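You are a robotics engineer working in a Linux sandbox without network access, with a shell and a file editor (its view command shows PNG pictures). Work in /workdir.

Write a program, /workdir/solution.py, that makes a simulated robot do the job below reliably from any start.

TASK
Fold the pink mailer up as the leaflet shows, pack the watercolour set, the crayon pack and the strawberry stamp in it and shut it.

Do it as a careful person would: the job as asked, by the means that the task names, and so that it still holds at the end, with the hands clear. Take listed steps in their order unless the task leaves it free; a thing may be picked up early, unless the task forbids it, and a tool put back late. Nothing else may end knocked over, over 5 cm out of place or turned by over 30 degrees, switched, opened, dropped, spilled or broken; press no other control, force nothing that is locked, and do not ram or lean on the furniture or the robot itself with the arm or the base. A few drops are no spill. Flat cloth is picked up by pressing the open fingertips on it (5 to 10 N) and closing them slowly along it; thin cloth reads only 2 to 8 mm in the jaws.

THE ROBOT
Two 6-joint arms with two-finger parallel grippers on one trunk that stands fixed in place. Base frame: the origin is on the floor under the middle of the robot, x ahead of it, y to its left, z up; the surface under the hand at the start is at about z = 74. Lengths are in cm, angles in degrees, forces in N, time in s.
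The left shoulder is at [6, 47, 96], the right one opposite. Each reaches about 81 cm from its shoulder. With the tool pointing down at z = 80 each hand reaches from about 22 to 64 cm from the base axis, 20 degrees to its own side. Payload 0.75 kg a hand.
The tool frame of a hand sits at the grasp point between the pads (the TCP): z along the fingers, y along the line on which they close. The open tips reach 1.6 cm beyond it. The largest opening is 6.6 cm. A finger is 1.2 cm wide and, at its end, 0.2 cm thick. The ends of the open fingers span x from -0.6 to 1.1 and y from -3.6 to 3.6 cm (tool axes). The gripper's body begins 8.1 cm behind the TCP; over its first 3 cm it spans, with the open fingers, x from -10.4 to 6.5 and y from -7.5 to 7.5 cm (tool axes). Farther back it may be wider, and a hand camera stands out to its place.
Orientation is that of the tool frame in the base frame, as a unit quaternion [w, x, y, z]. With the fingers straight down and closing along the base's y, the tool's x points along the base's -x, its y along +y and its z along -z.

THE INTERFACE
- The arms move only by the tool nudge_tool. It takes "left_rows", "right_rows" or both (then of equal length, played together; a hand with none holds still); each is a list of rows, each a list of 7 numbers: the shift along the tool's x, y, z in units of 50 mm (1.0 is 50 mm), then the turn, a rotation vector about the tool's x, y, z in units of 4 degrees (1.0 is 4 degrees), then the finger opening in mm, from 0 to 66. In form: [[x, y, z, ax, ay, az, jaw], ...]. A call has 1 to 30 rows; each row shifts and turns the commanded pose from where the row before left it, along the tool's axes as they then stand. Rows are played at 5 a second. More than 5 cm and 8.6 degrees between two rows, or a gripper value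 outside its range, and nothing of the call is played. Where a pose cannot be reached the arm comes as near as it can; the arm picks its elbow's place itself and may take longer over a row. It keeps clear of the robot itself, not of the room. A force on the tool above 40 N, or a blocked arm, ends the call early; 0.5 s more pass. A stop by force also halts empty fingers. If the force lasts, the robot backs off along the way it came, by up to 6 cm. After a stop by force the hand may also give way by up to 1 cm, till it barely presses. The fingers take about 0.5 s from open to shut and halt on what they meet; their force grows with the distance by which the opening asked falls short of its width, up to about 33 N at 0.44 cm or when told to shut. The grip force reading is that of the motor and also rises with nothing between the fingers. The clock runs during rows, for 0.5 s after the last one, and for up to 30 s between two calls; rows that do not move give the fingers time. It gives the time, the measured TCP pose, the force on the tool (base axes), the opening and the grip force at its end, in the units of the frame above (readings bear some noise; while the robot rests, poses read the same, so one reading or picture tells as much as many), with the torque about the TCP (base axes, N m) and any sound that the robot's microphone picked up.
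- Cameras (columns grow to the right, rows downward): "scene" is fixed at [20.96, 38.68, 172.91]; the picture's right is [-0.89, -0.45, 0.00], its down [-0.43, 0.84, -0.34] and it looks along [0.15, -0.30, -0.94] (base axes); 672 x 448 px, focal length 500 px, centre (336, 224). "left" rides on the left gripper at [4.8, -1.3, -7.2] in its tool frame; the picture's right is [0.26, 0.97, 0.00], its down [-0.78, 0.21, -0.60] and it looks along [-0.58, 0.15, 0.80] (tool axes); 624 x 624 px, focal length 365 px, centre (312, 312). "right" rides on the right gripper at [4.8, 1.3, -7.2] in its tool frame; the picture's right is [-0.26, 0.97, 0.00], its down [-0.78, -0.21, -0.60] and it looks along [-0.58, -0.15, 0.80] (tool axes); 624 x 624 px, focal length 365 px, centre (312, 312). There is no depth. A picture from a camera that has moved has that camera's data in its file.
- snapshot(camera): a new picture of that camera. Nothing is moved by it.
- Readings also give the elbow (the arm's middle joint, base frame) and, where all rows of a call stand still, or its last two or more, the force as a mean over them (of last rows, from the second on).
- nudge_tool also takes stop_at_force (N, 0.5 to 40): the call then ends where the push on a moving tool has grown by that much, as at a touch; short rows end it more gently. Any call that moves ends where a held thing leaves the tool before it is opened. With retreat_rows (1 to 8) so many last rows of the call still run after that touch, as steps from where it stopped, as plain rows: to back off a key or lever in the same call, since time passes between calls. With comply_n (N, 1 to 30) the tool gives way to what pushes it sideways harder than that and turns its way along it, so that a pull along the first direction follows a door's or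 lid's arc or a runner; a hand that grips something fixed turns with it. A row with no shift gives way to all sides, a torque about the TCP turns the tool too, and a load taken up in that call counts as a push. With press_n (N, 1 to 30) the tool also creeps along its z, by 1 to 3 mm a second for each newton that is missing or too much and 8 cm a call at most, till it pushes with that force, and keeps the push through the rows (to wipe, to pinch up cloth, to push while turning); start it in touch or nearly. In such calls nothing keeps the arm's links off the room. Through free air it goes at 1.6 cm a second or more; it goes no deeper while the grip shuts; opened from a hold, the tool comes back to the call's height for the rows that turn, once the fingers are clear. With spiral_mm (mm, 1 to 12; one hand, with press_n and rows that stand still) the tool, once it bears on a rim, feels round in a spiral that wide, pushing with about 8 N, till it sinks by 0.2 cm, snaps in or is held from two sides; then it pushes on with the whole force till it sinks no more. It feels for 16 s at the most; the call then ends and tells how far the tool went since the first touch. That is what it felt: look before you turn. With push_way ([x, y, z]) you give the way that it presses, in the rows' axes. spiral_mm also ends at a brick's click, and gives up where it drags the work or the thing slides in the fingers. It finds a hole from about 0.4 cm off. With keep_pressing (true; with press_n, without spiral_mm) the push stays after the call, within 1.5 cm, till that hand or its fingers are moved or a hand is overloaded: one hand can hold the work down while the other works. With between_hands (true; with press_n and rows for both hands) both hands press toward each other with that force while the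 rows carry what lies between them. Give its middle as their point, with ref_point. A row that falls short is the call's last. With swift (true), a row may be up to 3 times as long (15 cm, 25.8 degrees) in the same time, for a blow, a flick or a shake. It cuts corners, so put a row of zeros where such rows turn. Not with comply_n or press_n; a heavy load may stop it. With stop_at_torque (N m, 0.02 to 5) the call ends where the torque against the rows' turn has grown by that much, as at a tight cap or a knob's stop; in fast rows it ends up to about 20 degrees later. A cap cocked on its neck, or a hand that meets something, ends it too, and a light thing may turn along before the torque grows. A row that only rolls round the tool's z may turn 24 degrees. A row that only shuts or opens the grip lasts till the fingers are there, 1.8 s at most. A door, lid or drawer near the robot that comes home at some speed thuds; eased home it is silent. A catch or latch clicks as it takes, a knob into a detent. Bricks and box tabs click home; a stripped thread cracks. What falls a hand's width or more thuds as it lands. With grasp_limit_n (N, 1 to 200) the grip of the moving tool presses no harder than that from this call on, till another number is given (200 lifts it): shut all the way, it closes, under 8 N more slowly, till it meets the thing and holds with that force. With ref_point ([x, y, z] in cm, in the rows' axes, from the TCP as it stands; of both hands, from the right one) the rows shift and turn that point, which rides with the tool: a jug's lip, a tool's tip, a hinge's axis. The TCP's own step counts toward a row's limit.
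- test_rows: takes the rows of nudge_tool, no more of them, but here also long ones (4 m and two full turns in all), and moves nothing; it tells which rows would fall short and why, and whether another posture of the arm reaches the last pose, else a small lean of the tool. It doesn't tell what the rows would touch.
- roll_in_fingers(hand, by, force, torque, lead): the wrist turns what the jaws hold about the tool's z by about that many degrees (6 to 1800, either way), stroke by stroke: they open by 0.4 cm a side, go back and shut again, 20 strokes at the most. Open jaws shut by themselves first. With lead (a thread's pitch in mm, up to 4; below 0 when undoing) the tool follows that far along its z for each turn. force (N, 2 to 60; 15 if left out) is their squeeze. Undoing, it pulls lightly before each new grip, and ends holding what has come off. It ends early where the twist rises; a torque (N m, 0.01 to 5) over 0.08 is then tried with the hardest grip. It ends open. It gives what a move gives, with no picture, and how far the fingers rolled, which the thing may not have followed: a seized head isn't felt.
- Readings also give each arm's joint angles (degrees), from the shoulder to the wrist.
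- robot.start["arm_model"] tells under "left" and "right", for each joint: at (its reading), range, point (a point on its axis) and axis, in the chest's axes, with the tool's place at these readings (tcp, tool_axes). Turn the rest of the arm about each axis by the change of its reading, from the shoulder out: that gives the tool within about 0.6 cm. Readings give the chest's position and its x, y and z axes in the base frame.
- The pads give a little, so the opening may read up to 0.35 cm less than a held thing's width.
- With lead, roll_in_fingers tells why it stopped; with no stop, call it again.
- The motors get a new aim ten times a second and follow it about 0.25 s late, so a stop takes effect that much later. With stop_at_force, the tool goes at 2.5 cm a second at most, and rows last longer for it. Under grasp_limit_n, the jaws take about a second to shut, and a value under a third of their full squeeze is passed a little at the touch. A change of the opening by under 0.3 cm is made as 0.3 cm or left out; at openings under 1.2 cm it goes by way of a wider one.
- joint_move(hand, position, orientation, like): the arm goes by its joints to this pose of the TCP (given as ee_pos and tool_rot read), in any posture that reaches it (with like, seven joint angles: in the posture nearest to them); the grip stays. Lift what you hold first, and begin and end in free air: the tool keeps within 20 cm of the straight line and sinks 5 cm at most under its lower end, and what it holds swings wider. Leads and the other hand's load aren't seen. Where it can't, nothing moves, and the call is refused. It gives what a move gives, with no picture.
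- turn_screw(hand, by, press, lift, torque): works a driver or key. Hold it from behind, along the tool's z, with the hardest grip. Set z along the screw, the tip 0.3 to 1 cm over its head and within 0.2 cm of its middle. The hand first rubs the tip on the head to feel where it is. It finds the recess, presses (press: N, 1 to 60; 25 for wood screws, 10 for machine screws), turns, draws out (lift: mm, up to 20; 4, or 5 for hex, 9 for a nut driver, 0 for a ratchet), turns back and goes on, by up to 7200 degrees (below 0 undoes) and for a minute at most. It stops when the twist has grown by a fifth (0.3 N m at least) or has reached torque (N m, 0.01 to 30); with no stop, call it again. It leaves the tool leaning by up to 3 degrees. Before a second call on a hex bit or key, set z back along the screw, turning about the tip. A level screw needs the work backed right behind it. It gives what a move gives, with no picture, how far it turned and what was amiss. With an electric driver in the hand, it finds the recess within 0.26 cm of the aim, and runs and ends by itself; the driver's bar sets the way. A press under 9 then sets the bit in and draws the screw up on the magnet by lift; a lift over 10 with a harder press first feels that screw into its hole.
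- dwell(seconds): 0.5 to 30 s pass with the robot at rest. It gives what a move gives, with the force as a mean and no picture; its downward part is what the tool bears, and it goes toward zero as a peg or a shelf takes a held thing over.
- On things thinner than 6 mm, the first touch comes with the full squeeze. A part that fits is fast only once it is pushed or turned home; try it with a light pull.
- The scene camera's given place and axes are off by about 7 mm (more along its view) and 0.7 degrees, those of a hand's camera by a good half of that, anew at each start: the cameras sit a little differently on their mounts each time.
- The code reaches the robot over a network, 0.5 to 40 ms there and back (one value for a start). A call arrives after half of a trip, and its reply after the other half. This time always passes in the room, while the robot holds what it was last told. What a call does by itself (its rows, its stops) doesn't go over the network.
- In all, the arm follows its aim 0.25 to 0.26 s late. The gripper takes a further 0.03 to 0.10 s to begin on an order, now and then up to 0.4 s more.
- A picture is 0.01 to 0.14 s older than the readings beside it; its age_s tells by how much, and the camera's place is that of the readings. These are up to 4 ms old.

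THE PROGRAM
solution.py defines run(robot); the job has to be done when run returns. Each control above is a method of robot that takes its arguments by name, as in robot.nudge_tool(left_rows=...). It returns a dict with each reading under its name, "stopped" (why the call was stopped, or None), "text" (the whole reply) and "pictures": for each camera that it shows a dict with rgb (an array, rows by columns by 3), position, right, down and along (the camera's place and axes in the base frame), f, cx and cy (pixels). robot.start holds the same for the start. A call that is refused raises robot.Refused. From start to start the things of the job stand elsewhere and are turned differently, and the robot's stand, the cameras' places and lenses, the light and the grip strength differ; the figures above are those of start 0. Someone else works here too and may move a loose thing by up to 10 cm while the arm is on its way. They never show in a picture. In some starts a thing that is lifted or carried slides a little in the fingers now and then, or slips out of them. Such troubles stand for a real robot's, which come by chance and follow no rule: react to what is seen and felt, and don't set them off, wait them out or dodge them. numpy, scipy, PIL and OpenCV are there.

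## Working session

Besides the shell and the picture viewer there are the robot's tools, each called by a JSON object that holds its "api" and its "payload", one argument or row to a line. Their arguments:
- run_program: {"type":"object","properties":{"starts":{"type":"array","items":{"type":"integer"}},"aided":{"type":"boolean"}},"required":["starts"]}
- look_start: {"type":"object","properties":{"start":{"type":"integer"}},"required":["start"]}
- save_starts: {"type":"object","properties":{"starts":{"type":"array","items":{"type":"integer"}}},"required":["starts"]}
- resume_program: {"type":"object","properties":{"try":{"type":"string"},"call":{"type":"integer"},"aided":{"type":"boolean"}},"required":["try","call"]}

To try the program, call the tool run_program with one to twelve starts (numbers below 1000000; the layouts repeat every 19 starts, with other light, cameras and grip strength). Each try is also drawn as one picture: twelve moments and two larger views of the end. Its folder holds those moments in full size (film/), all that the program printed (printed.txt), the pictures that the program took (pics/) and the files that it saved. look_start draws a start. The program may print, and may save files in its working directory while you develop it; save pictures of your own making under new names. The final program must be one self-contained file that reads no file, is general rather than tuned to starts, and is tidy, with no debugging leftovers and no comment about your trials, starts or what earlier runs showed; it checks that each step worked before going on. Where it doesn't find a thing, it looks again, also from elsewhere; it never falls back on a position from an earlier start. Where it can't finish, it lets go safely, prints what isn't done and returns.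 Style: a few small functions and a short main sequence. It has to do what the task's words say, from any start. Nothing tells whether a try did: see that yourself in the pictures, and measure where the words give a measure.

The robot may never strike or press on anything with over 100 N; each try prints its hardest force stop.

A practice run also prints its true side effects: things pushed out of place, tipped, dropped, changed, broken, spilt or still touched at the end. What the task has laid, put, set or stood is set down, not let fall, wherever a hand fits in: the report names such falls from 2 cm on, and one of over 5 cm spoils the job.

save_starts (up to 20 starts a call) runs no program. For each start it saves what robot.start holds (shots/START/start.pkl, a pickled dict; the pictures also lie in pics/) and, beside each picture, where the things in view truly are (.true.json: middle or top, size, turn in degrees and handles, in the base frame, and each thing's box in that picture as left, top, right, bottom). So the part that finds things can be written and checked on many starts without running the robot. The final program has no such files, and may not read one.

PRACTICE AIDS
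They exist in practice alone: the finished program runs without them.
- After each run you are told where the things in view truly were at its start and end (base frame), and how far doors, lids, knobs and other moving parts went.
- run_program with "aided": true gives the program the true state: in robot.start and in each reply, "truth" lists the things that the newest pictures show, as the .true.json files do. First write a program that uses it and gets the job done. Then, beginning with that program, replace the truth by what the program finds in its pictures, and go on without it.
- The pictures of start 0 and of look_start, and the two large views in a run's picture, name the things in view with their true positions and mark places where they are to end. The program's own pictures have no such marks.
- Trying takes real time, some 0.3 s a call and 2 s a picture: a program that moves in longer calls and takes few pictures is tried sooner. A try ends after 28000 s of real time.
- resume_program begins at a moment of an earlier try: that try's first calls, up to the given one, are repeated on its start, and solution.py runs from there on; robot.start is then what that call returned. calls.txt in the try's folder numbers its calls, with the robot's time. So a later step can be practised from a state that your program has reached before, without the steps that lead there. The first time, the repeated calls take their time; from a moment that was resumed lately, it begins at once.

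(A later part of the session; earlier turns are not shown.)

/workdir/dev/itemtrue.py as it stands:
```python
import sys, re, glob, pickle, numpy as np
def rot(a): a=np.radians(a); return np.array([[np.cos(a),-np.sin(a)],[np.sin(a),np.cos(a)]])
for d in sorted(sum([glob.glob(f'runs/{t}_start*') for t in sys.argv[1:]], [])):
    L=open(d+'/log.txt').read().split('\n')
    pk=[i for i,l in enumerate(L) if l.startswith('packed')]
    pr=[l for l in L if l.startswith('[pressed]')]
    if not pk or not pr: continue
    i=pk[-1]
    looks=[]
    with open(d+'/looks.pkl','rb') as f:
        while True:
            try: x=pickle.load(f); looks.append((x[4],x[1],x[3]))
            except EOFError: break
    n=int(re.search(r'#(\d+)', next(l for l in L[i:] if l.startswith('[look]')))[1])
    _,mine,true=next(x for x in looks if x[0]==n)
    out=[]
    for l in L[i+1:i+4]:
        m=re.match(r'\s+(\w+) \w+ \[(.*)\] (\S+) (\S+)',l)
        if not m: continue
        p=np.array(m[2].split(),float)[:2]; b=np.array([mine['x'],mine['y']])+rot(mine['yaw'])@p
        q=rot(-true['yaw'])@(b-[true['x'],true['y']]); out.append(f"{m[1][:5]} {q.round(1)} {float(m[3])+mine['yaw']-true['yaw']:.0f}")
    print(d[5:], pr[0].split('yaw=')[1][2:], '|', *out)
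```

```bash
cd /workdir && python3 dev/itemtrue.py 112 2>&1 | tail -50; cat build.sh; wc -l src/*.py
```

```text
112_start60 lid=91 tuck=89 Lw=94 Rw=94 | water [-0.2 -5.4] 1 crayo [0.  0.7] 0 straw [-1.6  5.8] 87
112_start67 lid=91 tuck=89 Lw=95 Rw=97 | water [ 0.4 -6. ] 0 crayo [0.2 0.7] 1 straw [-1.5  5.7] -1
112_start71 lid=91 tuck=89 Lw=95 Rw=95 | water [-0.1 -5.7] 2 crayo [-0.3  0.6] 1 straw [-1.6  5.6] -88
112_start72 lid=91 tuck=89 Lw=94 Rw=93 | water [ 0.1 -5.1] 2 crayo [0.1 1.1] 0 straw [-1.6  6.1] -90
112_start75 lid=91 tuck=89 Lw=96 Rw=98 | water [ 0.2 -5.8] 0 crayo [0.3 0.4] -1 straw [-1.7  5.5] 87
112_start76 lid=91 tuck=89 Lw=96 Rw=97 | water [ 0.1 -5.3] -1 crayo [0.4 0.9] -0 straw [-1.5  5.8] -91
112_start77 lid=91 tuck=89 Lw=94 Rw=94 | water [ 0.  -5.6] 1 crayo [0.1 0.5] 2 straw [-1.7  5.3] -88
112_start80 lid=91 tuck=89 Lw=94 Rw=94 | water [-0.5 -5.6] 0 crayo [-0.3  0.3] 1 straw [-1.7  5.3] 0
112_start81 lid=91 tuck=89 Lw=94 Rw=94 | water [ 0.1 -5.5] 1 crayo [0.4 0.7] 2 straw [-1.7  5.7] -87
112_start87 lid=91 tuck=89 Lw=94 Rw=95 | water [-0.2 -5.6] 2 crayo [-0.4  0.4] 1 straw [-1.7  5.4] -89
112_start88 lid=91 tuck=89 Lw=93 Rw=94 | water [ 0.4 -5.3] 2 crayo [-0.2  0.8] -1 straw [-1.5  5.8] 88
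112_start93 lid=91 tuck=89 Lw=94 Rw=95 | water [ 0.2 -5.5] 1 crayo [0.  0.7] 0 straw [-1.6  5.8] -91
#!/bin/bash
# usage: build.sh exp.py  (dev build)   |  build.sh final
cd /workdir
if [ "$1" = final ]; then cat src/*.py | grep -v '#DEV$' > solution.py; else cat src/*.py dev/devlib.py $1 > solution.py; fi
cat src/*.py dev/devlib.py > dev/all.py
python3 -m py_compile solution.py
   73 src/a_head.py
  234 src/b_arm.py
  348 src/c_vision.py
  103 src/d_setup.py
  375 src/e_fold.py
  213 src/f_pack.py
   72 src/g_shut.py
   65 src/h_main.py
 1483 total
```

```bash
cd /workdir && cat src/a_head.py src/b_arm.py
```

```text
"""Fold the pink mailer, pack the three things from the board in it and shut it.

Lengths are in cm and angles in degrees. The mailer's frame has its origin on the table under the middle of the
bottom panel, u (first axis) toward the lid, v to the left and w up.
"""
import re
from contextlib import contextmanager, suppress
from typing import NamedTuple

import cv2
import numpy as np
from scipy.ndimage import map_coordinates
from scipy.optimize import least_squares
from scipy.spatial.transform import Rotation

X, Y, Z = np.eye(3)
SIDE = {"left": 1, "right": -1}
TABLE = 74.0


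class Trouble(Exception):
    """A step did not work."""


def vec(*values):
    return np.array(values, float)


def unit(v):
    return np.asarray(v, float) / np.linalg.norm(v)


def sin(angle):
    return np.sin(np.radians(angle))


def cos(angle):
    return np.cos(np.radians(angle))


def wrap(angle, period=360.0):
    return (angle + period / 2) % period - period / 2


def rot(axis, angle):
    """Rotation matrix about a unit axis."""
    x, y, z = axis
    k = np.array([[0, -z, y], [z, 0, -x], [-y, x, 0]])
    return np.eye(3) + sin(angle) * k + (1 - cos(angle)) * k @ k


def from_rotvec(v):
    return Rotation.from_rotvec(v, degrees=True).as_matrix()


def to_rotvec(matrix):
    return Rotation.from_matrix(matrix).as_rotvec(degrees=True)


def axes(z, y):
    """Tool axes with the fingers along z, closing as nearly along y as possible."""
    z = unit(z)
    y = unit(y - z * np.dot(y, z))
    return np.column_stack([np.cross(y, z), y, z])


def leaning(heading, lean):
    """The direction of fingers that lean this far from straight down, the tips leading toward `heading`."""
    return vec(cos(heading) * sin(lean), sin(heading) * sin(lean), -cos(lean))


def level(heading):
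    return vec(cos(heading), sin(heading), 0)

# ---------------------------------------------------------------- arms

UPPER_ARM, ELBOW_BEND, FOREARM, WRIST_TO_TCP = 30.59, 11.23, 30.0, 19.98
WRIST_AXES = np.array([[0, 0, 1], [0, 1, 0], [-1, 0, 0.0]])
JOINT_LOW, JOINT_HIGH = vec(-60, -60, 20, -170, 8, -171), vec(120, 68, 160, 170, 122, 171)
STIFFNESS = vec(135, 135, 165, 40, 70, 40)  # of the joints, N m per radian
OPEN, SHUT = 66.0, 0.0
HAND_OUTLINE = np.array([(x, y * s, -8.1) for x, y in ((6.5, 3), (2.3, 7.5), (-2.3, 7.5), (-10.4, 2.6)) for s in (1, -1)])
PARKED = vec(-3, 0, 101, 24, 83, -102)  # joint readings with the hand out of the way, its camera toward the mailer
CHEST = 17.8  # x of the robot's front


def forward(side, q):
    """TCP position and tool axes at these six joint angles."""
    turn = rot(Z, -side * q[0])
    p = vec(6, 47 * side, 96) + turn @ rot(Y, q[1] + ELBOW_BEND) @ Z * UPPER_ARM
    turn = turn @ rot(Y, q[1] + q[2] - 90)
    p = p + turn[:, 0] * FOREARM
    turn = turn @ rot(X, -side * q[3]) @ rot(Y, q[4]) @ rot(X, -side * q[5])
    return p + turn[:, 0] * WRIST_TO_TCP, turn @ WRIST_AXES


def inverse(side, p, tool):
    """Joint angles for a TCP pose, or None where it is out of reach."""
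    w = p - tool[:, 2] * WRIST_TO_TCP - vec(6, 47 * side, 96)
    d = np.linalg.norm(w)
    if not 10 < d < UPPER_ARM + FOREARM - 0.01:
        return None
    heading = np.degrees(np.arctan2(w[1], w[0]))
    shoulder = np.degrees(np.arctan2(np.hypot(w[0], w[1]), w[2])
                          - np.arccos((d * d + UPPER_ARM ** 2 - FOREARM ** 2) / (2 * d * UPPER_ARM)))
    elbow = 180 - np.degrees(np.arccos((UPPER_ARM ** 2 + FOREARM ** 2 - d * d) / (2 * UPPER_ARM * FOREARM)))
    m = (rot(Z, heading) @ rot(Y, shoulder + elbow - 90)).T @ tool @ WRIST_AXES.T
    roll, pitch, spin = np.degrees([np.arctan2(m[1, 0], -m[2, 0]), np.arccos(np.clip(m[0, 0], -1, 1)),
                                    np.arctan2(m[0, 1], m[0, 2])])
    return vec(-side * heading, shoulder - ELBOW_BEND, elbow + ELBOW_BEND, -side * roll, pitch, -side * spin)


def lag(side, q, way):
    """How far each joint stays behind its command, by weight and by friction, having last moved that way."""
    p, tool = forward(side, q)
    reach = np.linalg.norm((p - 14 * tool[:, 2])[:2] - (6, 47 * side))
    return vec(0.18, 0.0245 * reach, 0.55, 0.15, 0.25, 0.2) * way - vec(0, 0.031 * reach, 0.3, 0, 0, 0)


def wind_up(side, q, push):
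    """How far each joint's command has to lead for the fingertips to push with this force."""
    poses = [forward(side, q + step) for step in np.vstack([np.zeros(6), np.eye(6)])]
    tips = np.array([p + 1.6 * tool[:, 2] for p, tool in poses])
    return np.degrees(np.degrees((tips[1:] - tips[0]) / 100) @ push / STIFFNESS)


class Pose(NamedTuple):
    """A TCP position, tool axes, an opening in mm, and the force that the hand is to exert there."""
    p: np.ndarray
    tool: np.ndarray
    jaw: float
    push: np.ndarray = np.zeros(3)

    def shifted(self, way):
        return self._replace(p=self.p + way, push=np.zeros(3))

    def backed(self, distance):
        return self.shifted(-distance * self.tool[:, 2])

    def toward(self, other, share):
        p, jaw, push = (self[i] + (other[i] - self[i]) * share for i in (0, 2, 3))
        return Pose(p, self.tool @ from_rotvec(to_rotvec(self.tool.T @ other.tool) * share), jaw, push)

    def rows_to(self, other, step):
        return 1 + int(max(np.linalg.norm(other.p - self.p) / step, abs(other.jaw - self.jaw) / 16,
                           np.linalg.norm(to_rotvec(self.tool.T @ other.tool)) / 4,
                           np.linalg.norm((other.push - self.push) * (1, 1, 0.3))))


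class Arm:
    """One arm: its calibration, where it is meant to be and what it was last told."""

    def __init__(self, name, reading):
        self.name, self.side = name, SIDE[name]
        self.offset = np.zeros(6)  # true joint angles minus read ones
        self.mount = np.zeros(6)  # shift and turn of the camera on its mount
        self.sag = np.zeros(3)  # commanded place minus the one reached, apart from friction
        self.vigour = 1.0  # share of a planned push that is made; less after an overload
        self.jaw = OPEN
        self.update(reading)
        self.restart()

    def restart(self):
        """Carry on from where the arm stands."""
        self.aim = self.drive = self.read.copy()
        self.push = np.zeros(3)
        self.trail = np.zeros(6)  # -1 to 1: the way each joint last moved
        self.told = forward(self.side, self.read + lag(self.side, self.read, 0))

    def update(self, reading):
        self.read = np.delete(reading[self.name + "_joint angles"], 2)
        self.width = reading[self.name + "_grip_width"]
        self.force = np.array(reading[self.name + "_force"])

    def pose(self):
        """Where the TCP truly is."""
        return forward(self.side, self.read + self.offset)

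    def goal(self):
        """Where the TCP is meant to be."""
        return Pose(*forward(self.side, self.aim + self.offset), self.jaw, self.push)

    def parked(self):
        return np.allclose(self.aim, PARKED, atol=3)

    def learn(self):
        self.sag = np.clip(self.sag + self.goal()[0] - self.pose()[0], -1, 1)

    def joints(self, p, tool):
        """The joint readings at which the TCP truly has this pose, or None."""
        q = inverse(self.side, p, tool)
        if q is None:
            return None
        q = q - self.offset
        return q if np.all((q > JOINT_LOW) & (q < JOINT_HIGH)) else None

    def at_ease(self, pose):
        """Whether the hand takes this pose well within its reach and clear of the robot's front."""
        q, wrist = self.joints(pose.p, pose.tool), pose.backed(WRIST_TO_TCP).p - (6, 47 * self.side, 96)
        return (q is not None and abs(q[5]) < 160 and np.linalg.norm(wrist) < 56.5
                and (pose.p + HAND_OUTLINE @ pose.tool.T)[:, 0].min() > CHEST + 1)

    def row(self, q, jaw, push):
        """The row that takes the arm on to the joint readings q, with its friction made up for."""
        p, tool = forward(self.side, q)
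        drive = inverse(self.side, p + self.sag, tool)
        drive = q if drive is None or np.abs(drive - q).max() > 20 else drive
        drive = drive + wind_up(self.side, q, push * self.vigour) if push.any() else drive
        self.trail = np.clip(self.trail + (drive - self.drive) / 0.25, -1, 1)
        self.aim, self.drive, self.jaw, self.push = q, drive, jaw, push
        p, tool = forward(self.side, drive + lag(self.side, drive, self.trail))
        p0, tool0 = self.told
        shift, swing = p - p0, to_rotvec(tool0.T @ tool)
        share = 1 / max(1, np.linalg.norm(shift) / 4.9, np.linalg.norm(swing) / 8.4)
        self.told = p0 + shift * share, tool0 @ from_rotvec(swing * share)
        return [float(x) for x in (*tool0.T @ shift * share / 5, *swing * share / 4, jaw)]

    def reach(self, p, tool):
        q = self.joints(p, tool)
        if q is None:
            raise Trouble(f"the {self.name} hand can't reach {np.round(p, 1)}")
        return q

    def sweep(self, q, jaw):
        """Joint readings and openings, row by row, on the way to q by the joints."""
        poses = [forward(self.side, self.aim + (q - self.aim) * t) for t in np.linspace(0, 1, 13)]
        n = 12 * max(max(np.linalg.norm(b[0] - a[0]) / 2.8, np.linalg.norm(to_rotvec(a[1].T @ b[1])) / 6.0)
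                     for a, b in zip(poses, poses[1:]))
        return [(self.aim + (q - self.aim) * t, jaw, np.zeros(3)) for t in np.linspace(0, 1, int(n) + 2)[1:]]


class Rig:
    """The robot with both arms and the scene camera's calibration."""

    def __init__(self, robot):
        self.robot = robot
        self.left, self.right = self.arms = [Arm(name, robot.start) for name in SIDE]
        self.scene_mount = np.zeros(6)
        self.clicks = 0  # heard so far
        self.align()

    def other(self, arm):
        return self.right if arm is self.left else self.left

    def play(self, tracks, **options):
        """Play {arm: track} together. Card that gives way in the jaws ends a call too; then the rest is played anew."""
        n, done = max(len(track) for track in tracks.values()), 0
        tracks = {arm: track + track[-1:] * (n - len(track)) for arm, track in tracks.items()}
        while done < n:
            rows = {f"{arm.name}_rows": [arm.row(*step) for step in track[done:done + 30]] for arm, track in tracks.items()}
            self.update(self.robot.nudge_tool(**rows, **options))
            stop = self.reply["stopped"] or ("out of reach" in self.reply["text"] and "a hand fell short")
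            if not stop:
                done += 30
                continue
            print("STOP", stop[:90], self.left.force, self.right.force)  #DEV
            tracks = {arm: tracks.get(arm) or [(arm.aim, arm.jaw, arm.push)] * n for arm in self.arms}
            self.align()
            if "held thing" not in stop:
                for arm in self.arms:
                    arm.vigour *= 0.8 if f"({arm.name} hand)" in stop else 1
                raise Trouble(stop)
            done += max(int(re.search(r"row (\d+)", stop)[1]) - 1, 1)

    def update(self, reply):
        self.reply = reply
        self.clicks += reply["text"].count("click")
        for arm in self.arms:
            arm.update(reply)

    def move(self, paths, step=1.0, **options):
        """Take each arm of {arm: poses} along straight lines through its poses, all in step."""
        tracks, last = {arm: [] for arm in paths}, {arm: arm.goal() for arm in paths}
        for stage in zip(*paths.values()):
            n = max(last[arm].rows_to(pose, step) for arm, pose in zip(paths, stage))
            for arm, pose in zip(paths, stage):
                between = [last[arm].toward(pose, share) for share in np.arange(1, n + 1) / n]
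                tracks[arm] += [(arm.reach(p, tool), jaw, push) for p, tool, jaw, push in between]
                last[arm] = pose
        for arm, track in tracks.items():
            if np.abs(np.diff([arm.aim] + [row[0] for row in track], axis=0)).max() > 40:
                raise Trouble(f"the {arm.name} wrist would have to flip")
        self.play(tracks, **options)

    def approach(self, paths, step=1.5):
        """Go by the joints to the first pose and on through the others, in free air; learn where the hands rest."""
        for arm in paths:
            arm.sag = np.zeros(3)
        self.play({arm: arm.sweep(arm.reach(*poses[0][:2]), poses[0].jaw) for arm, poses in paths.items()})
        self.move({arm: poses[1:] for arm, poses in paths.items()}, step)
        for arm in paths:
            arm.learn()

    def wait(self, seconds):
        self.update(self.robot.dwell(seconds=seconds))

    def align(self):
        """Name the hands' present poses outright, so that later rows add to a command that is known."""
        for arm in self.arms:
            arm.restart()
        for arm in self.arms:
            p, tool = arm.told
            with suppress(self.robot.Refused):
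                self.update(self.robot.joint_move(
                    hand=arm.name, position=p.tolist(), like=np.insert(arm.read, 2, 0).tolist(),
                    orientation=np.roll(Rotation.from_matrix(tool).as_quat(), 1).tolist()))
                print("  aligned", arm.name, (forward(arm.side, arm.read)[0] - forward(arm.side, arm.aim)[0]).round(1), self.reply["time_s"], self.reply["stopped"])  #DEV
```

```bash
cd /workdir && cat src/c_vision.py src/d_setup.py
```

```text
# ---------------------------------------------------------------- the mailer's shape

CARD = 0.3  # thickness
HALF_DEPTH, HALF_WIDTH, HEIGHT = 6.65, 10.83, 6.8


def mirrored(half):
    return half + [(u, -v) for u, v in reversed(half)]


def panel_table():
    """name: (parent, point on its crease, crease axis for folding up, outline in the flat blank)."""
    panels = {
        "base": (None, (0, 0), X, mirrored([(-6.65, 10.83), (6.65, 10.83)])),
        "front": ("base", (-6.65, 0), Y, mirrored([(-13.3, 1.2), (-13.3, 10.5), (-6.65, 10.5)]) + [(-12.4, 0)]),
        "back": ("base", (6.65, 0), -Y, mirrored([(6.65, 10.5), (13.45, 10.5)])),
        "lid": ("back", (13.45, 0), -Y, mirrored([(13.45, 9.7), (26.15, 9.7)])),
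        "tuck": ("lid", (26.15, 0), -Y, mirrored([(26.15, 9.23), (30.5, 9.23), (31.9, 8.65), (32.5, 7.27)])),
    }
    ear = [(6.85, 10.5), (6.9, 16.65), (11.77, 16.65), (13.07, 14.1), (13.25, 10.5)]
    wing = [(13.6, 9.7), (14.5, 11.97), (15.95, 13.5), (17.8, 14.8), (19.3, 15.53), (23.7, 15.53), (25.7, 9.7)]
    for s in (1, -1):
        for name, parent, v, outline in (
                ("front ear", "front", 10.5, [(-u, v) for u, v in ear]),
                ("back ear", "back", 10.5, ear),
                ("wing", "lid", 9.7, wing),
                ("outer", "base", 10.83, [(-6.7, 10.83), (-6.7, 17.65), (6.7, 17.65), (6.7, 10.83)]),
                ("top", ("outer", s), 17.65, [(-6.4, 17.65), (-6.4, 18.34), (6.4, 18.34), (6.4, 17.65)]),
                ("inner", ("top", s), 18.34, [(-6.35, 18.34), (-6.1, 24.87), (6.1, 24.87), (6.35, 18.34)])):
            panels[name, s] = (parent, (0, s * v), s * X, [(a, s * b) for a, b in outline])
    return {name: (parent, vec(*point, CARD / 2), axis, np.array([(u, v, CARD / 2) for u, v in outline]))
            for name, (parent, point, axis, outline) in panels.items()}


PANELS = panel_table()
SLOTS = [np.array([(u + a, v + b, CARD / 2) for a, b in ((-1.35, -0.2), (1.35, -0.2), (1.35, 0.2), (-1.35, 0.2))])
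         for u in (-3.4, 3.4) for v in (-10.14, 10.14)]


class Mailer:
    """Where the mailer lies, how far each crease is folded and how many tabs of each side have clicked home."""

    def __init__(self, x, y, yaw):
        self.state = {"x": x, "y": y, "yaw": yaw, ("tabs", 1): 0, ("tabs", -1): 0, **{name: 0.0 for name in PANELS}}
        self.loose = list(PANELS)[1:]  # the creases that no tab locks yet

    def but(self, changes):
        """The same mailer with some entries of its state changed."""
        other = Mailer(0, 0, 0)
        other.state = {**self.state, **changes}
        return other

    def frame(self):
        return vec(self.state["x"], self.state["y"], TABLE), rot(Z, self.state["yaw"])

    def placements(self):
        """name: (turn, shift) that take a panel from the flat blank to the base frame."""
        origin, turn = self.frame()
        placed = {None: (turn, origin)}
        for name, (parent, point, axis, _) in PANELS.items():
            turn, shift = placed[parent]
            fold = turn @ rot(axis, self.state[name])
            placed[name] = fold, shift + turn @ point - fold @ point
        return placed

    def touch(self, point, z, y, jaw=SHUT, finger=0, push=(0, 0, 0)):
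        """The pose with a fingertip (1 or -1 along y; 0: their middle) resting on a point; all in the mailer's frame."""
        origin, turn = self.frame()
        tool = turn @ axes(z, y)
        tip = tool @ vec(0.25, finger * jaw / 20, 1.6) - Z * (np.abs(tool[2, :2]) @ (0.6, 0.2))
        return Pose(origin + turn @ point - tip, tool, jaw, turn @ push)

    def pinch(self, name, point, z, y, jaw=SHUT):
        """The pose with the TCP at a point (u, v) of a panel; point and tool axes are given as in the flat blank."""
        turn, shift = self.placements()[name]
        return Pose(shift + turn @ vec(*point, CARD / 2), turn @ axes(z, y), jaw)

    def outlines(self):
        """The corners of the panels, then those of the slots."""
        placed = self.placements()
        shapes = [(name, panel[3]) for name, panel in PANELS.items()] + [("base", slot) for slot in SLOTS]
        return [outline @ placed[name][0].T + placed[name][1] for name, outline in shapes]

    def edge_points(self):
        corners = np.vstack(self.outlines())
        return corners[EDGE_FROM] + (corners[EDGE_TO] - corners[EDGE_FROM]) * EDGE_SHARE[:, None]


def edge_samples(spacing=0.6):
    """For points spread along all edges: the corners they lie between and how far along."""
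    samples, first = [], 0
    for outline in Mailer(0, 0, 0).outlines():
        for i, j in zip(range(len(outline)), np.roll(range(len(outline)), -1)):
            n = int(np.linalg.norm(outline[j] - outline[i]) / spacing)
            samples += [(first + i, first + j, (k + 0.5) / n) for k in range(n if n > 1 else 0)]
        first += len(outline)
    return (np.array(column) for column in zip(*samples))


EDGE_FROM, EDGE_TO, EDGE_SHARE = edge_samples()


# ---------------------------------------------------------------- pictures

CAMERA_PLACE = vec(4.82, -1.27, -7.22)  # of the left hand, in its tool frame; the right one is mirrored
CAMERA_AXES = axes(vec(-0.578, 0.152, 0.802), vec(-0.775, 0.204, -0.597))


class View:
    """A picture, and the calibrated camera that took it."""

    def __init__(self, rig, arm=None):
        name = arm.name if arm else "scene"
        reply = rig.robot.snapshot(camera=name)
        picture = reply["pictures"][name]
        rig.truth = self.truth = reply.get("truth")  #DEV
        self.rig, self.arm, self.rgb, self.f = rig, arm, picture["rgb"], picture["f"]
        self.centre = vec(picture["cx"], picture["cy"]) - 0.5
        self.given = np.array(picture["position"]), axes(picture["along"], np.array(picture["down"]))
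        self.read = arm.read.copy() if arm else None
        self.aim()

    def aim(self):
        """Work out the camera's true place and axes from the present calibration."""
        if self.arm:
            mirror = vec(1, self.arm.side, 1)
            p, tool = forward(self.arm.side, self.read + self.arm.offset)
            self.place = p + tool @ (CAMERA_PLACE * mirror + self.arm.mount[:3])
            self.axes = tool @ from_rotvec(self.arm.mount[3:]) @ (
                CAMERA_AXES * mirror[:, None] * vec(self.arm.side, 1, 1))
        else:
            self.place = self.given[0] + self.rig.scene_mount[:3]
            self.axes = from_rotvec(self.rig.scene_mount[3:]) @ self.given[1]

    def depth(self, points):
        return (points - self.place) @ self.axes[:, 2]

    def project(self, points):
        seen = (points - self.place) @ self.axes
        return seen[..., :2] / np.maximum(seen[..., 2:], 0.5) * self.f + self.centre

    def colours(self):
        """How pink each pixel is (below 0: the blue table), and whether it shows something other than the robot."""
        r, g, b = cv2.split(cv2.GaussianBlur(self.rgb.astype(np.float32), (0, 0), 0.8))
        pink = np.minimum(r - g, r + b - 2 * g + 10) / (r + g + b + 60)
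        return pink, (r + g + b > 330) | (b - r > 0.09 * (r + g + b) + 12) | (pink > 0.075) & (r - g > 20)

    def votes(self):
        """1 where the picture is pink, 0 on the robot and -1 elsewhere."""
        pink, clear = self.colours()
        return np.where(pink > 0.04, 1, -1).astype(np.float32) * clear

    def plan(self, image, height, middle, reach, scale):
        """An image of this view as seen from above on a level plane: rows along x, columns along y."""
        ticks = np.arange(-reach * scale, reach * scale + 1) / scale
        x, y = np.meshgrid(ticks + middle[0], ticks + middle[1], indexing="ij")
        points = np.stack([x, y, np.full_like(x, height)], -1)
        pixels = np.where(self.depth(points)[..., None] > 1, self.project(points), -9).astype(np.float32)
        return cv2.remap(image, pixels[..., 0], pixels[..., 1], cv2.INTER_LINEAR)

    def silhouette(self, mailer):
        mask = np.zeros(self.rgb.shape[:2], np.uint8)
        for i, outline in enumerate(mailer.outlines()):
            if self.depth(outline).min() > 0.5 or i < len(PANELS):
                corners = np.clip(self.project(in_front(outline, self)), -3e3, 3e3)
                if len(corners) > 2 and (i < len(PANELS) or not mailer.state["front"]):
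                    cv2.fillPoly(mask, [np.round(corners * 8).astype(np.int32)], int(i < len(PANELS)), shift=3)
        return mask


def in_front(outline, view, near=2.0):
    """The part of a polygon that lies in front of the camera."""
    kept, depth = [], view.depth(outline) - near
    for a, b, da, db in zip(outline, np.roll(outline, -1, 0), depth, np.roll(depth, -1)):
        if da > 0:
            kept.append(a)
        if da * db < 0:
            kept.append(a + (b - a) * da / (da - db))
    return np.reshape(kept, (-1, 3))


def sample(image, pixels):
    return map_coordinates(image, [pixels[..., 1], pixels[..., 0]], order=1, output=np.float32)


def match_edges(view, mailer, reach):
    """Seek the mailer's outline within `reach` pixels of where it is expected: (samples, pixels, normals)."""
    corners, points = np.vstack(mailer.outlines()), mailer.edge_points()
    pixels = view.project(points)
    along = view.project(points + (corners[EDGE_TO] - corners[EDGE_FROM]) * 0.01) - pixels
    normals = along[:, ::-1] * vec(1, -1) / (np.linalg.norm(along, axis=1, keepdims=True) + 1e-9)
    mask = view.silhouette(mailer)
    sides = sample(mask, pixels - 2 * normals) - sample(mask, pixels + 2 * normals)
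    inside = np.all((pixels > 4) & (pixels < np.array(mask.shape[::-1]) - 5), axis=1)
    index = np.flatnonzero((np.abs(sides) > 0.7) & inside & (view.depth(points) > 3))
    normals = normals[index] * np.sign(sides[index])[:, None]
    steps = np.arange(-reach - 4, reach + 5)
    lines = pixels[index, None] + normals[:, None] * steps[:, None]
    pink, clear = (sample(image, lines) for image in view.colours())
    fits = (pink[:, 1:-7] > 0.045) & (clear[:, 1:-7] > 0.9) & (
        (pink[:, 7:-1] < 0.02) & (clear[:, 7:-1] > 0.9) | (pink[:, 6:-2] < 0.0) & (clear[:, 6:-2] > 0.9))
    drop = (pink[:, 2:-6] + pink[:, 3:-5] - pink[:, 5:-3] - pink[:, 6:-2]) / 2
    score = drop * fits / (1 + (steps[4:-4] / reach) ** 2)
    best, rows = np.clip(score.argmax(1), 1, 2 * reach - 1), np.arange(len(index))
    before, at, after = (np.maximum(drop[rows, best + k], 0) for k in (-1, 0, 1))
    shift = steps[4:-4][best] + (after - before) / (before + at + after + 1e-9)
    found = score.max(1) > 0.03
    return index[found], (pixels[index] + normals * shift[:, None])[found], normals[found]


def fit_edges(views, mailer, start, spread, apply, reaches, extra=lambda: ()):
    """Adjust values, which `apply` puts into effect, till the outline matches. Gives the pixel errors left."""
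    values = start
    for reach in reaches:
        apply(values)
        matches = [match_edges(view, mailer, reach) for view in views]

        def errors(trial):
            apply(trial)
            points = mailer.edge_points()
            return np.concatenate([((view.project(points[index]) - pixels) * normals).sum(1)
                                   for view, (index, pixels, normals) in zip(views, matches)])

        def cost(trial):
            e = errors(trial) / max(reach / 5, 1)
            return np.r_[np.sign(e) * np.sqrt(np.log1p(e * e)), (trial - start) / spread * 2, extra()]

        values = least_squares(cost, values, x_scale=spread, max_nfev=8).x
    return errors(values)


def fit_mailer(views, mailer, spread, reaches=(30, 18, 10, 6, 4)):
    """Refine those entries of the mailer's state that `spread` names, each uncertain by about that much."""
    def apply(values):
        mailer.state.update(zip(spread, values))

    start = vec(*(mailer.state[name] for name in spread))
    return fit_edges(views, mailer, start, vec(*spread.values()), apply, reaches)


def scan(views, mailer, choices):
    """Set entries of the state, one by one, to that choice with which the mailer covers the most pink and the least else."""
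    votes = [view.votes() for view in views]

    def merit(name, value):
        shapes = (view.silhouette(mailer.but({name: value})) for view in views)
        return sum(cv2.mean(vote, shape)[0] * cv2.countNonZero(shape) for vote, shape in zip(votes, shapes))

    for name, values in choices.items():
        mailer.state[name] = max(values, key=lambda value: merit(name, value) - 3 * abs(value - mailer.state[name]))


def seek(view, mailer, reach=80):
    """If the mailer's silhouette covers clearly more pink when shifted or turned, put it there."""
    votes, middle = np.pad(view.votes(), reach), mailer.frame()[0] + 4 * Z
    pixels_per_cm = (view.project(middle + np.array([X, Y])) - view.project(middle)).T
    shape = view.silhouette(mailer)
    best = (shape * view.votes()).sum() + 0.15 * shape.sum(), {}
    for yaw in mailer.state["yaw"] + np.arange(-60, 61, 6):
        shape = view.silhouette(mailer.but({"yaw": yaw})).astype(np.float32)
        _, score, _, pixel = cv2.minMaxLoc(cv2.matchTemplate(votes, shape, cv2.TM_CCORR))
        if score > best[0]:
            x, y = middle[:2] + np.linalg.solve(pixels_per_cm, vec(*pixel) - reach)
            best = score, {"x": x, "y": y, "yaw": yaw}
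    if best[1]: print("MOVED", np.round(list(best[1].values()), 1), np.round([mailer.state[k] for k in ("x", "y", "yaw")], 1))  #DEV
    mailer.state.update(best[1])


def wall_angles(view, mailer):
    """How far front and back wall are folded, told by the ends of the left ears as the hand that holds them sees them."""
    origin, turn = mailer.frame()
    w, u = np.mgrid[2.2:4.9:0.05, -3.5:3.5:0.02]
    grey, leans = cv2.GaussianBlur(view.rgb.sum(2, dtype=np.float32), (0, 0), 1), np.arange(-24, 24.1, 0.25)

    def edges(lean):
        points = np.stack([u + (w - 4) * sin(lean) / cos(lean), np.full_like(u, 11.3), w], -1)
        rows = sample(grey, view.project(origin + points @ turn.T))
        return np.mean((np.abs(np.diff(rows)) / (rows[:, 1:] + 30) * (rows[:, 1:] * rows[:, :-1] > 0)) ** 0.25, axis=0)

    strength, found = np.array([edges(lean) for lean in leans]), []
    for _ in range(2):
        row, column = np.unravel_index(strength.argmax(), strength.shape)
        found.append((column, leans[row]))
        strength[:, max(column - 29, 0):column + 29] = 0
    (_, front), (_, back) = sorted(found)
    walls_seen(view, mailer, 90 + front, 90 - back)  #DEV
    return 90 + front, 90 - back


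def find_blank(view):
    """Match the flat blank's shape against the pink in the scene picture."""
    scale, middle, reach = 2, (38, 5), 70
    pink, clear = view.colours()
    votes = view.plan(np.where(pink > 0.05, 1, -1).astype(np.float32) * clear, TABLE, middle, reach, scale)
    best = (0, None)
    for yaw in range(-180, 180, 3):
        shape = np.zeros((72 * scale + 1,) * 2, np.float32)
        for outline in Mailer(36, 36, yaw).outlines()[:len(PANELS)]:
            cv2.fillPoly(shape, [np.round(outline[:, 1::-1] * scale).astype(np.int32)], 1)
        shape = 2 * shape - cv2.dilate(shape, np.ones((9, 9)))
        _, score, _, (column, row) = cv2.minMaxLoc(cv2.matchTemplate(votes, shape, cv2.TM_CCORR))
        if score > best[0]:
            best = score, Mailer(middle[0] - reach + row / scale + 36, middle[1] - reach + column / scale + 36, yaw)
    return best[1] if best[0] > 600 * scale ** 2 else None


FINGERTIPS = np.array([[0.82, -3.3, 1.6], [0.82, 3.3, 1.6]])  # the corners next to the camera, with open jaws


def find_fingertips(views):
    """The pixels of both fingertips: the fingers are what stays dark in all of one hand's pictures."""
    dark = cv2.GaussianBlur(np.max([view.rgb for view in views], axis=(0, 3)), (0, 0), 0.8) < 120
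    rows, columns = np.nonzero(dark)
    pixels, side, found = np.c_[columns, rows].astype(float), views[0].arm.side, []
    for tip, way in zip(expected_fingertips(views[0])[::side], (vec(0.7 * side, -0.7), vec(-0.15 * side, -1))):
        near = pixels[np.linalg.norm(pixels - tip, axis=1) < 70]
        found.append(near[np.argsort(near @ way)[-3:]].mean(0) + way if len(near) > 3 else tip)
    return np.array(found[::side])


def expected_fingertips(view):
    p, tool = forward(view.arm.side, view.read + view.arm.offset)
    return view.project(p + FINGERTIPS @ tool.T)


def calibrate(rig, mailer, views):
    """Fit the joints' offsets, the cameras' mounts and the blank's place to pictures of the flat blank."""
    own = [[view for view in views if view.arm is arm] for arm in rig.arms]
    tips = [find_fingertips(group) for group in own]

    def apply(values):
        mailer.state.update(zip(("x", "y", "yaw"), values))
        (rig.scene_mount, rig.left.offset, rig.left.mount, rig.right.offset,
         rig.right.mount) = values[3:].reshape(5, 6).copy()
        for view in views:
            view.aim()

    def tip_errors():
        return np.ravel([expected_fingertips(group[0]) - pixels for group, pixels in zip(own, tips)]) * 1.5

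    start = np.r_[[mailer.state[name] for name in ("x", "y", "yaw")], np.zeros(30)]
    spread = np.r_[3, 3, 3, [0.7] * 6, [0.8, 0.6, 0.6, 3, 2, 4, *[0.35] * 6] * 2]
    errors = fit_edges(views, mailer, start, spread, apply, (70, 50, 35, 20, 10, 6, 4), tip_errors)
    print("calib", len(errors), np.median(np.abs(errors)).round(2), np.mean(np.abs(errors) < 2.5).round(2), "tips", (tip_errors() / 1.5).round(1), np.round([mailer.state[k] for k in ("x", "y", "yaw")], 2))  #DEV
    print(" offsets", *[a.offset.round(1) for a in rig.arms]); dump_views("views.pkl", views, mailer)  #DEV
    return len(errors) > 600 and np.mean(np.abs(errors) < 2.5) > 0.7



# ---------------------------------------------------------------- getting ready and looking

PLACE = ("x", "y", "yaw")


def park(rig, *arms):
    rig.play({arm: arm.sweep(PARKED, OPEN) for arm in arms})


def way_out(arm, pose):
    """Poses that lead the hand back from this one and out to its own side, in front of the lid."""
    back = pose.backed(12 if pose.tool[2, 2] > -0.95 else 7).shifted(Z)
    return [back, back.shifted(vec(-3, 9 * arm.side, 3))]


def back_off(rig, *arms):
    """Take the hands off whatever they hold or press on."""
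    paths = {}
    for arm in arms:
        if not arm.parked():
            loose = arm.goal().shifted(0)._replace(jaw=arm.jaw or min(10 * arm.width + 28, OPEN))
            paths[arm] = [loose, loose, loose.shifted(1.5 * Z), *way_out(arm, loose)]
    for count in (5, 4, 3):
        with suppress(Trouble):
            return paths and rig.move({arm: path[:count] for arm, path in paths.items()}, 1.5)


def let_go(rig, *arms):
    busy = [arm for arm in arms if not arm.parked()]
    if busy:
        back_off(rig, *busy)
        park(rig, *busy)


@contextmanager
def attempt(rig):
    """Where the steps within run into trouble, say so and take both hands away."""
    try:
        yield
    except Trouble as trouble:
        print("Starting over:", trouble)
        failed(rig, trouble)  #DEV
        let_go(rig, *rig.arms)


def viewpoint(arm, target, heading, lean, facing, distance):
    """Joint readings at which the hand's camera, turned toward `facing`, looks at the target; or None."""
    tool = axes(leaning(heading, lean), rot(Z, facing) @ Y)
    mirror = vec(1, arm.side, 1)
    p = target - tool @ (CAMERA_AXES[:, 2] * mirror * distance + CAMERA_PLACE * mirror)
    return arm.joints(p, tool) if p[2] > TABLE + 8 and min(p[0], p[0] - 14 * tool[0, 2]) > 30 else None


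def survey(rig, arm, mailer, count=7):
    """Pictures of the flat blank from postures that differ as much as possible."""
    origin, turn = mailer.frame()
    target = origin + turn @ vec(6, 0, 0)
    options = [viewpoint(arm, target, heading, lean, facing, distance)
               for heading in range(0, 360, 45) for lean in (10, 25, 40) for facing in range(0, 360, 30)
               for distance in (24, 30, 36)]
    options = np.array([q for q in options if q is not None and abs(q[3]) < 60 and 30 < q[4] and abs(q[5]) < 150
                        and (forward(arm.side, q)[1] @ CAMERA_AXES[:, 2])[2] < -0.75 and forward(arm.side, q)[0][0] < 50])
    weight = vec(2, 1, 1, 1.5, 1, 0.5)
    chosen = [options[np.argmin(np.abs((options - options.mean(0)) * weight).sum(1))]]
    while len(chosen) < count:
        chosen.append(options[np.argmax(np.min([np.linalg.norm((options - q) * weight, axis=1) for q in chosen], 0))])
    views = []
    for q in sorted(chosen, key=lambda q: -q[5]) + [PARKED]:
        rig.play({arm: arm.sweep(q, OPEN)})
        views.append(View(rig, arm))
    return views


def get_ready(rig):
    """Find the blank and calibrate arms and cameras on it."""
    for _ in range(3):
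        park(rig, *rig.arms)
        scene = View(rig)
        mailer = find_blank(scene) or find_blank(View(rig, rig.left)) or find_blank(View(rig, rig.right))
        if mailer:
            fit_mailer([scene], mailer, {"x": 2, "y": 2, "yaw": 3}, (8, 4))
            views = [scene] + survey(rig, rig.left, mailer) + survey(rig, rig.right, mailer)
            moved = np.sum(scene.votes() * View(rig).votes() < 0) > 0.1 * scene.silhouette(mailer).sum()
            print("changed", np.sum(scene.votes() * View(rig).votes() < 0) / scene.silhouette(mailer).sum())  #DEV
            if not moved and calibrate(rig, mailer, views):
                return mailer
    raise Trouble("the flat mailer can't be made out")


def look(rig, mailer, *creases):
    """Update the mailer's place and folds from the scene camera and those of parked hands; `creases` may be anywhere."""
    views = [View(rig)] + [View(rig, arm) for arm in rig.arms if arm.parked()]
    record(rig, mailer, views, creases)  #DEV
    seek(views[0], mailer)
    spread = {name: 6 for name in mailer.loose if mailer.state[name] or name in creases}
    scan(views, mailer, {name: np.arange(-12, 112, 6) for name in spread if name in creases})
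    spread.update(x=0.6, y=0.6, yaw=1.5)
    for steps in (np.arange(-3, 4), np.arange(-2, 3) / 2):
        scan(views, mailer, {name: mailer.state[name] + steps * step for name, step in spread.items()})
    errors = fit_mailer(views, mailer, spread, (8, 5, 4))
    report(rig, mailer, views, errors, [k for k in spread if k in PANELS])  #DEV
```

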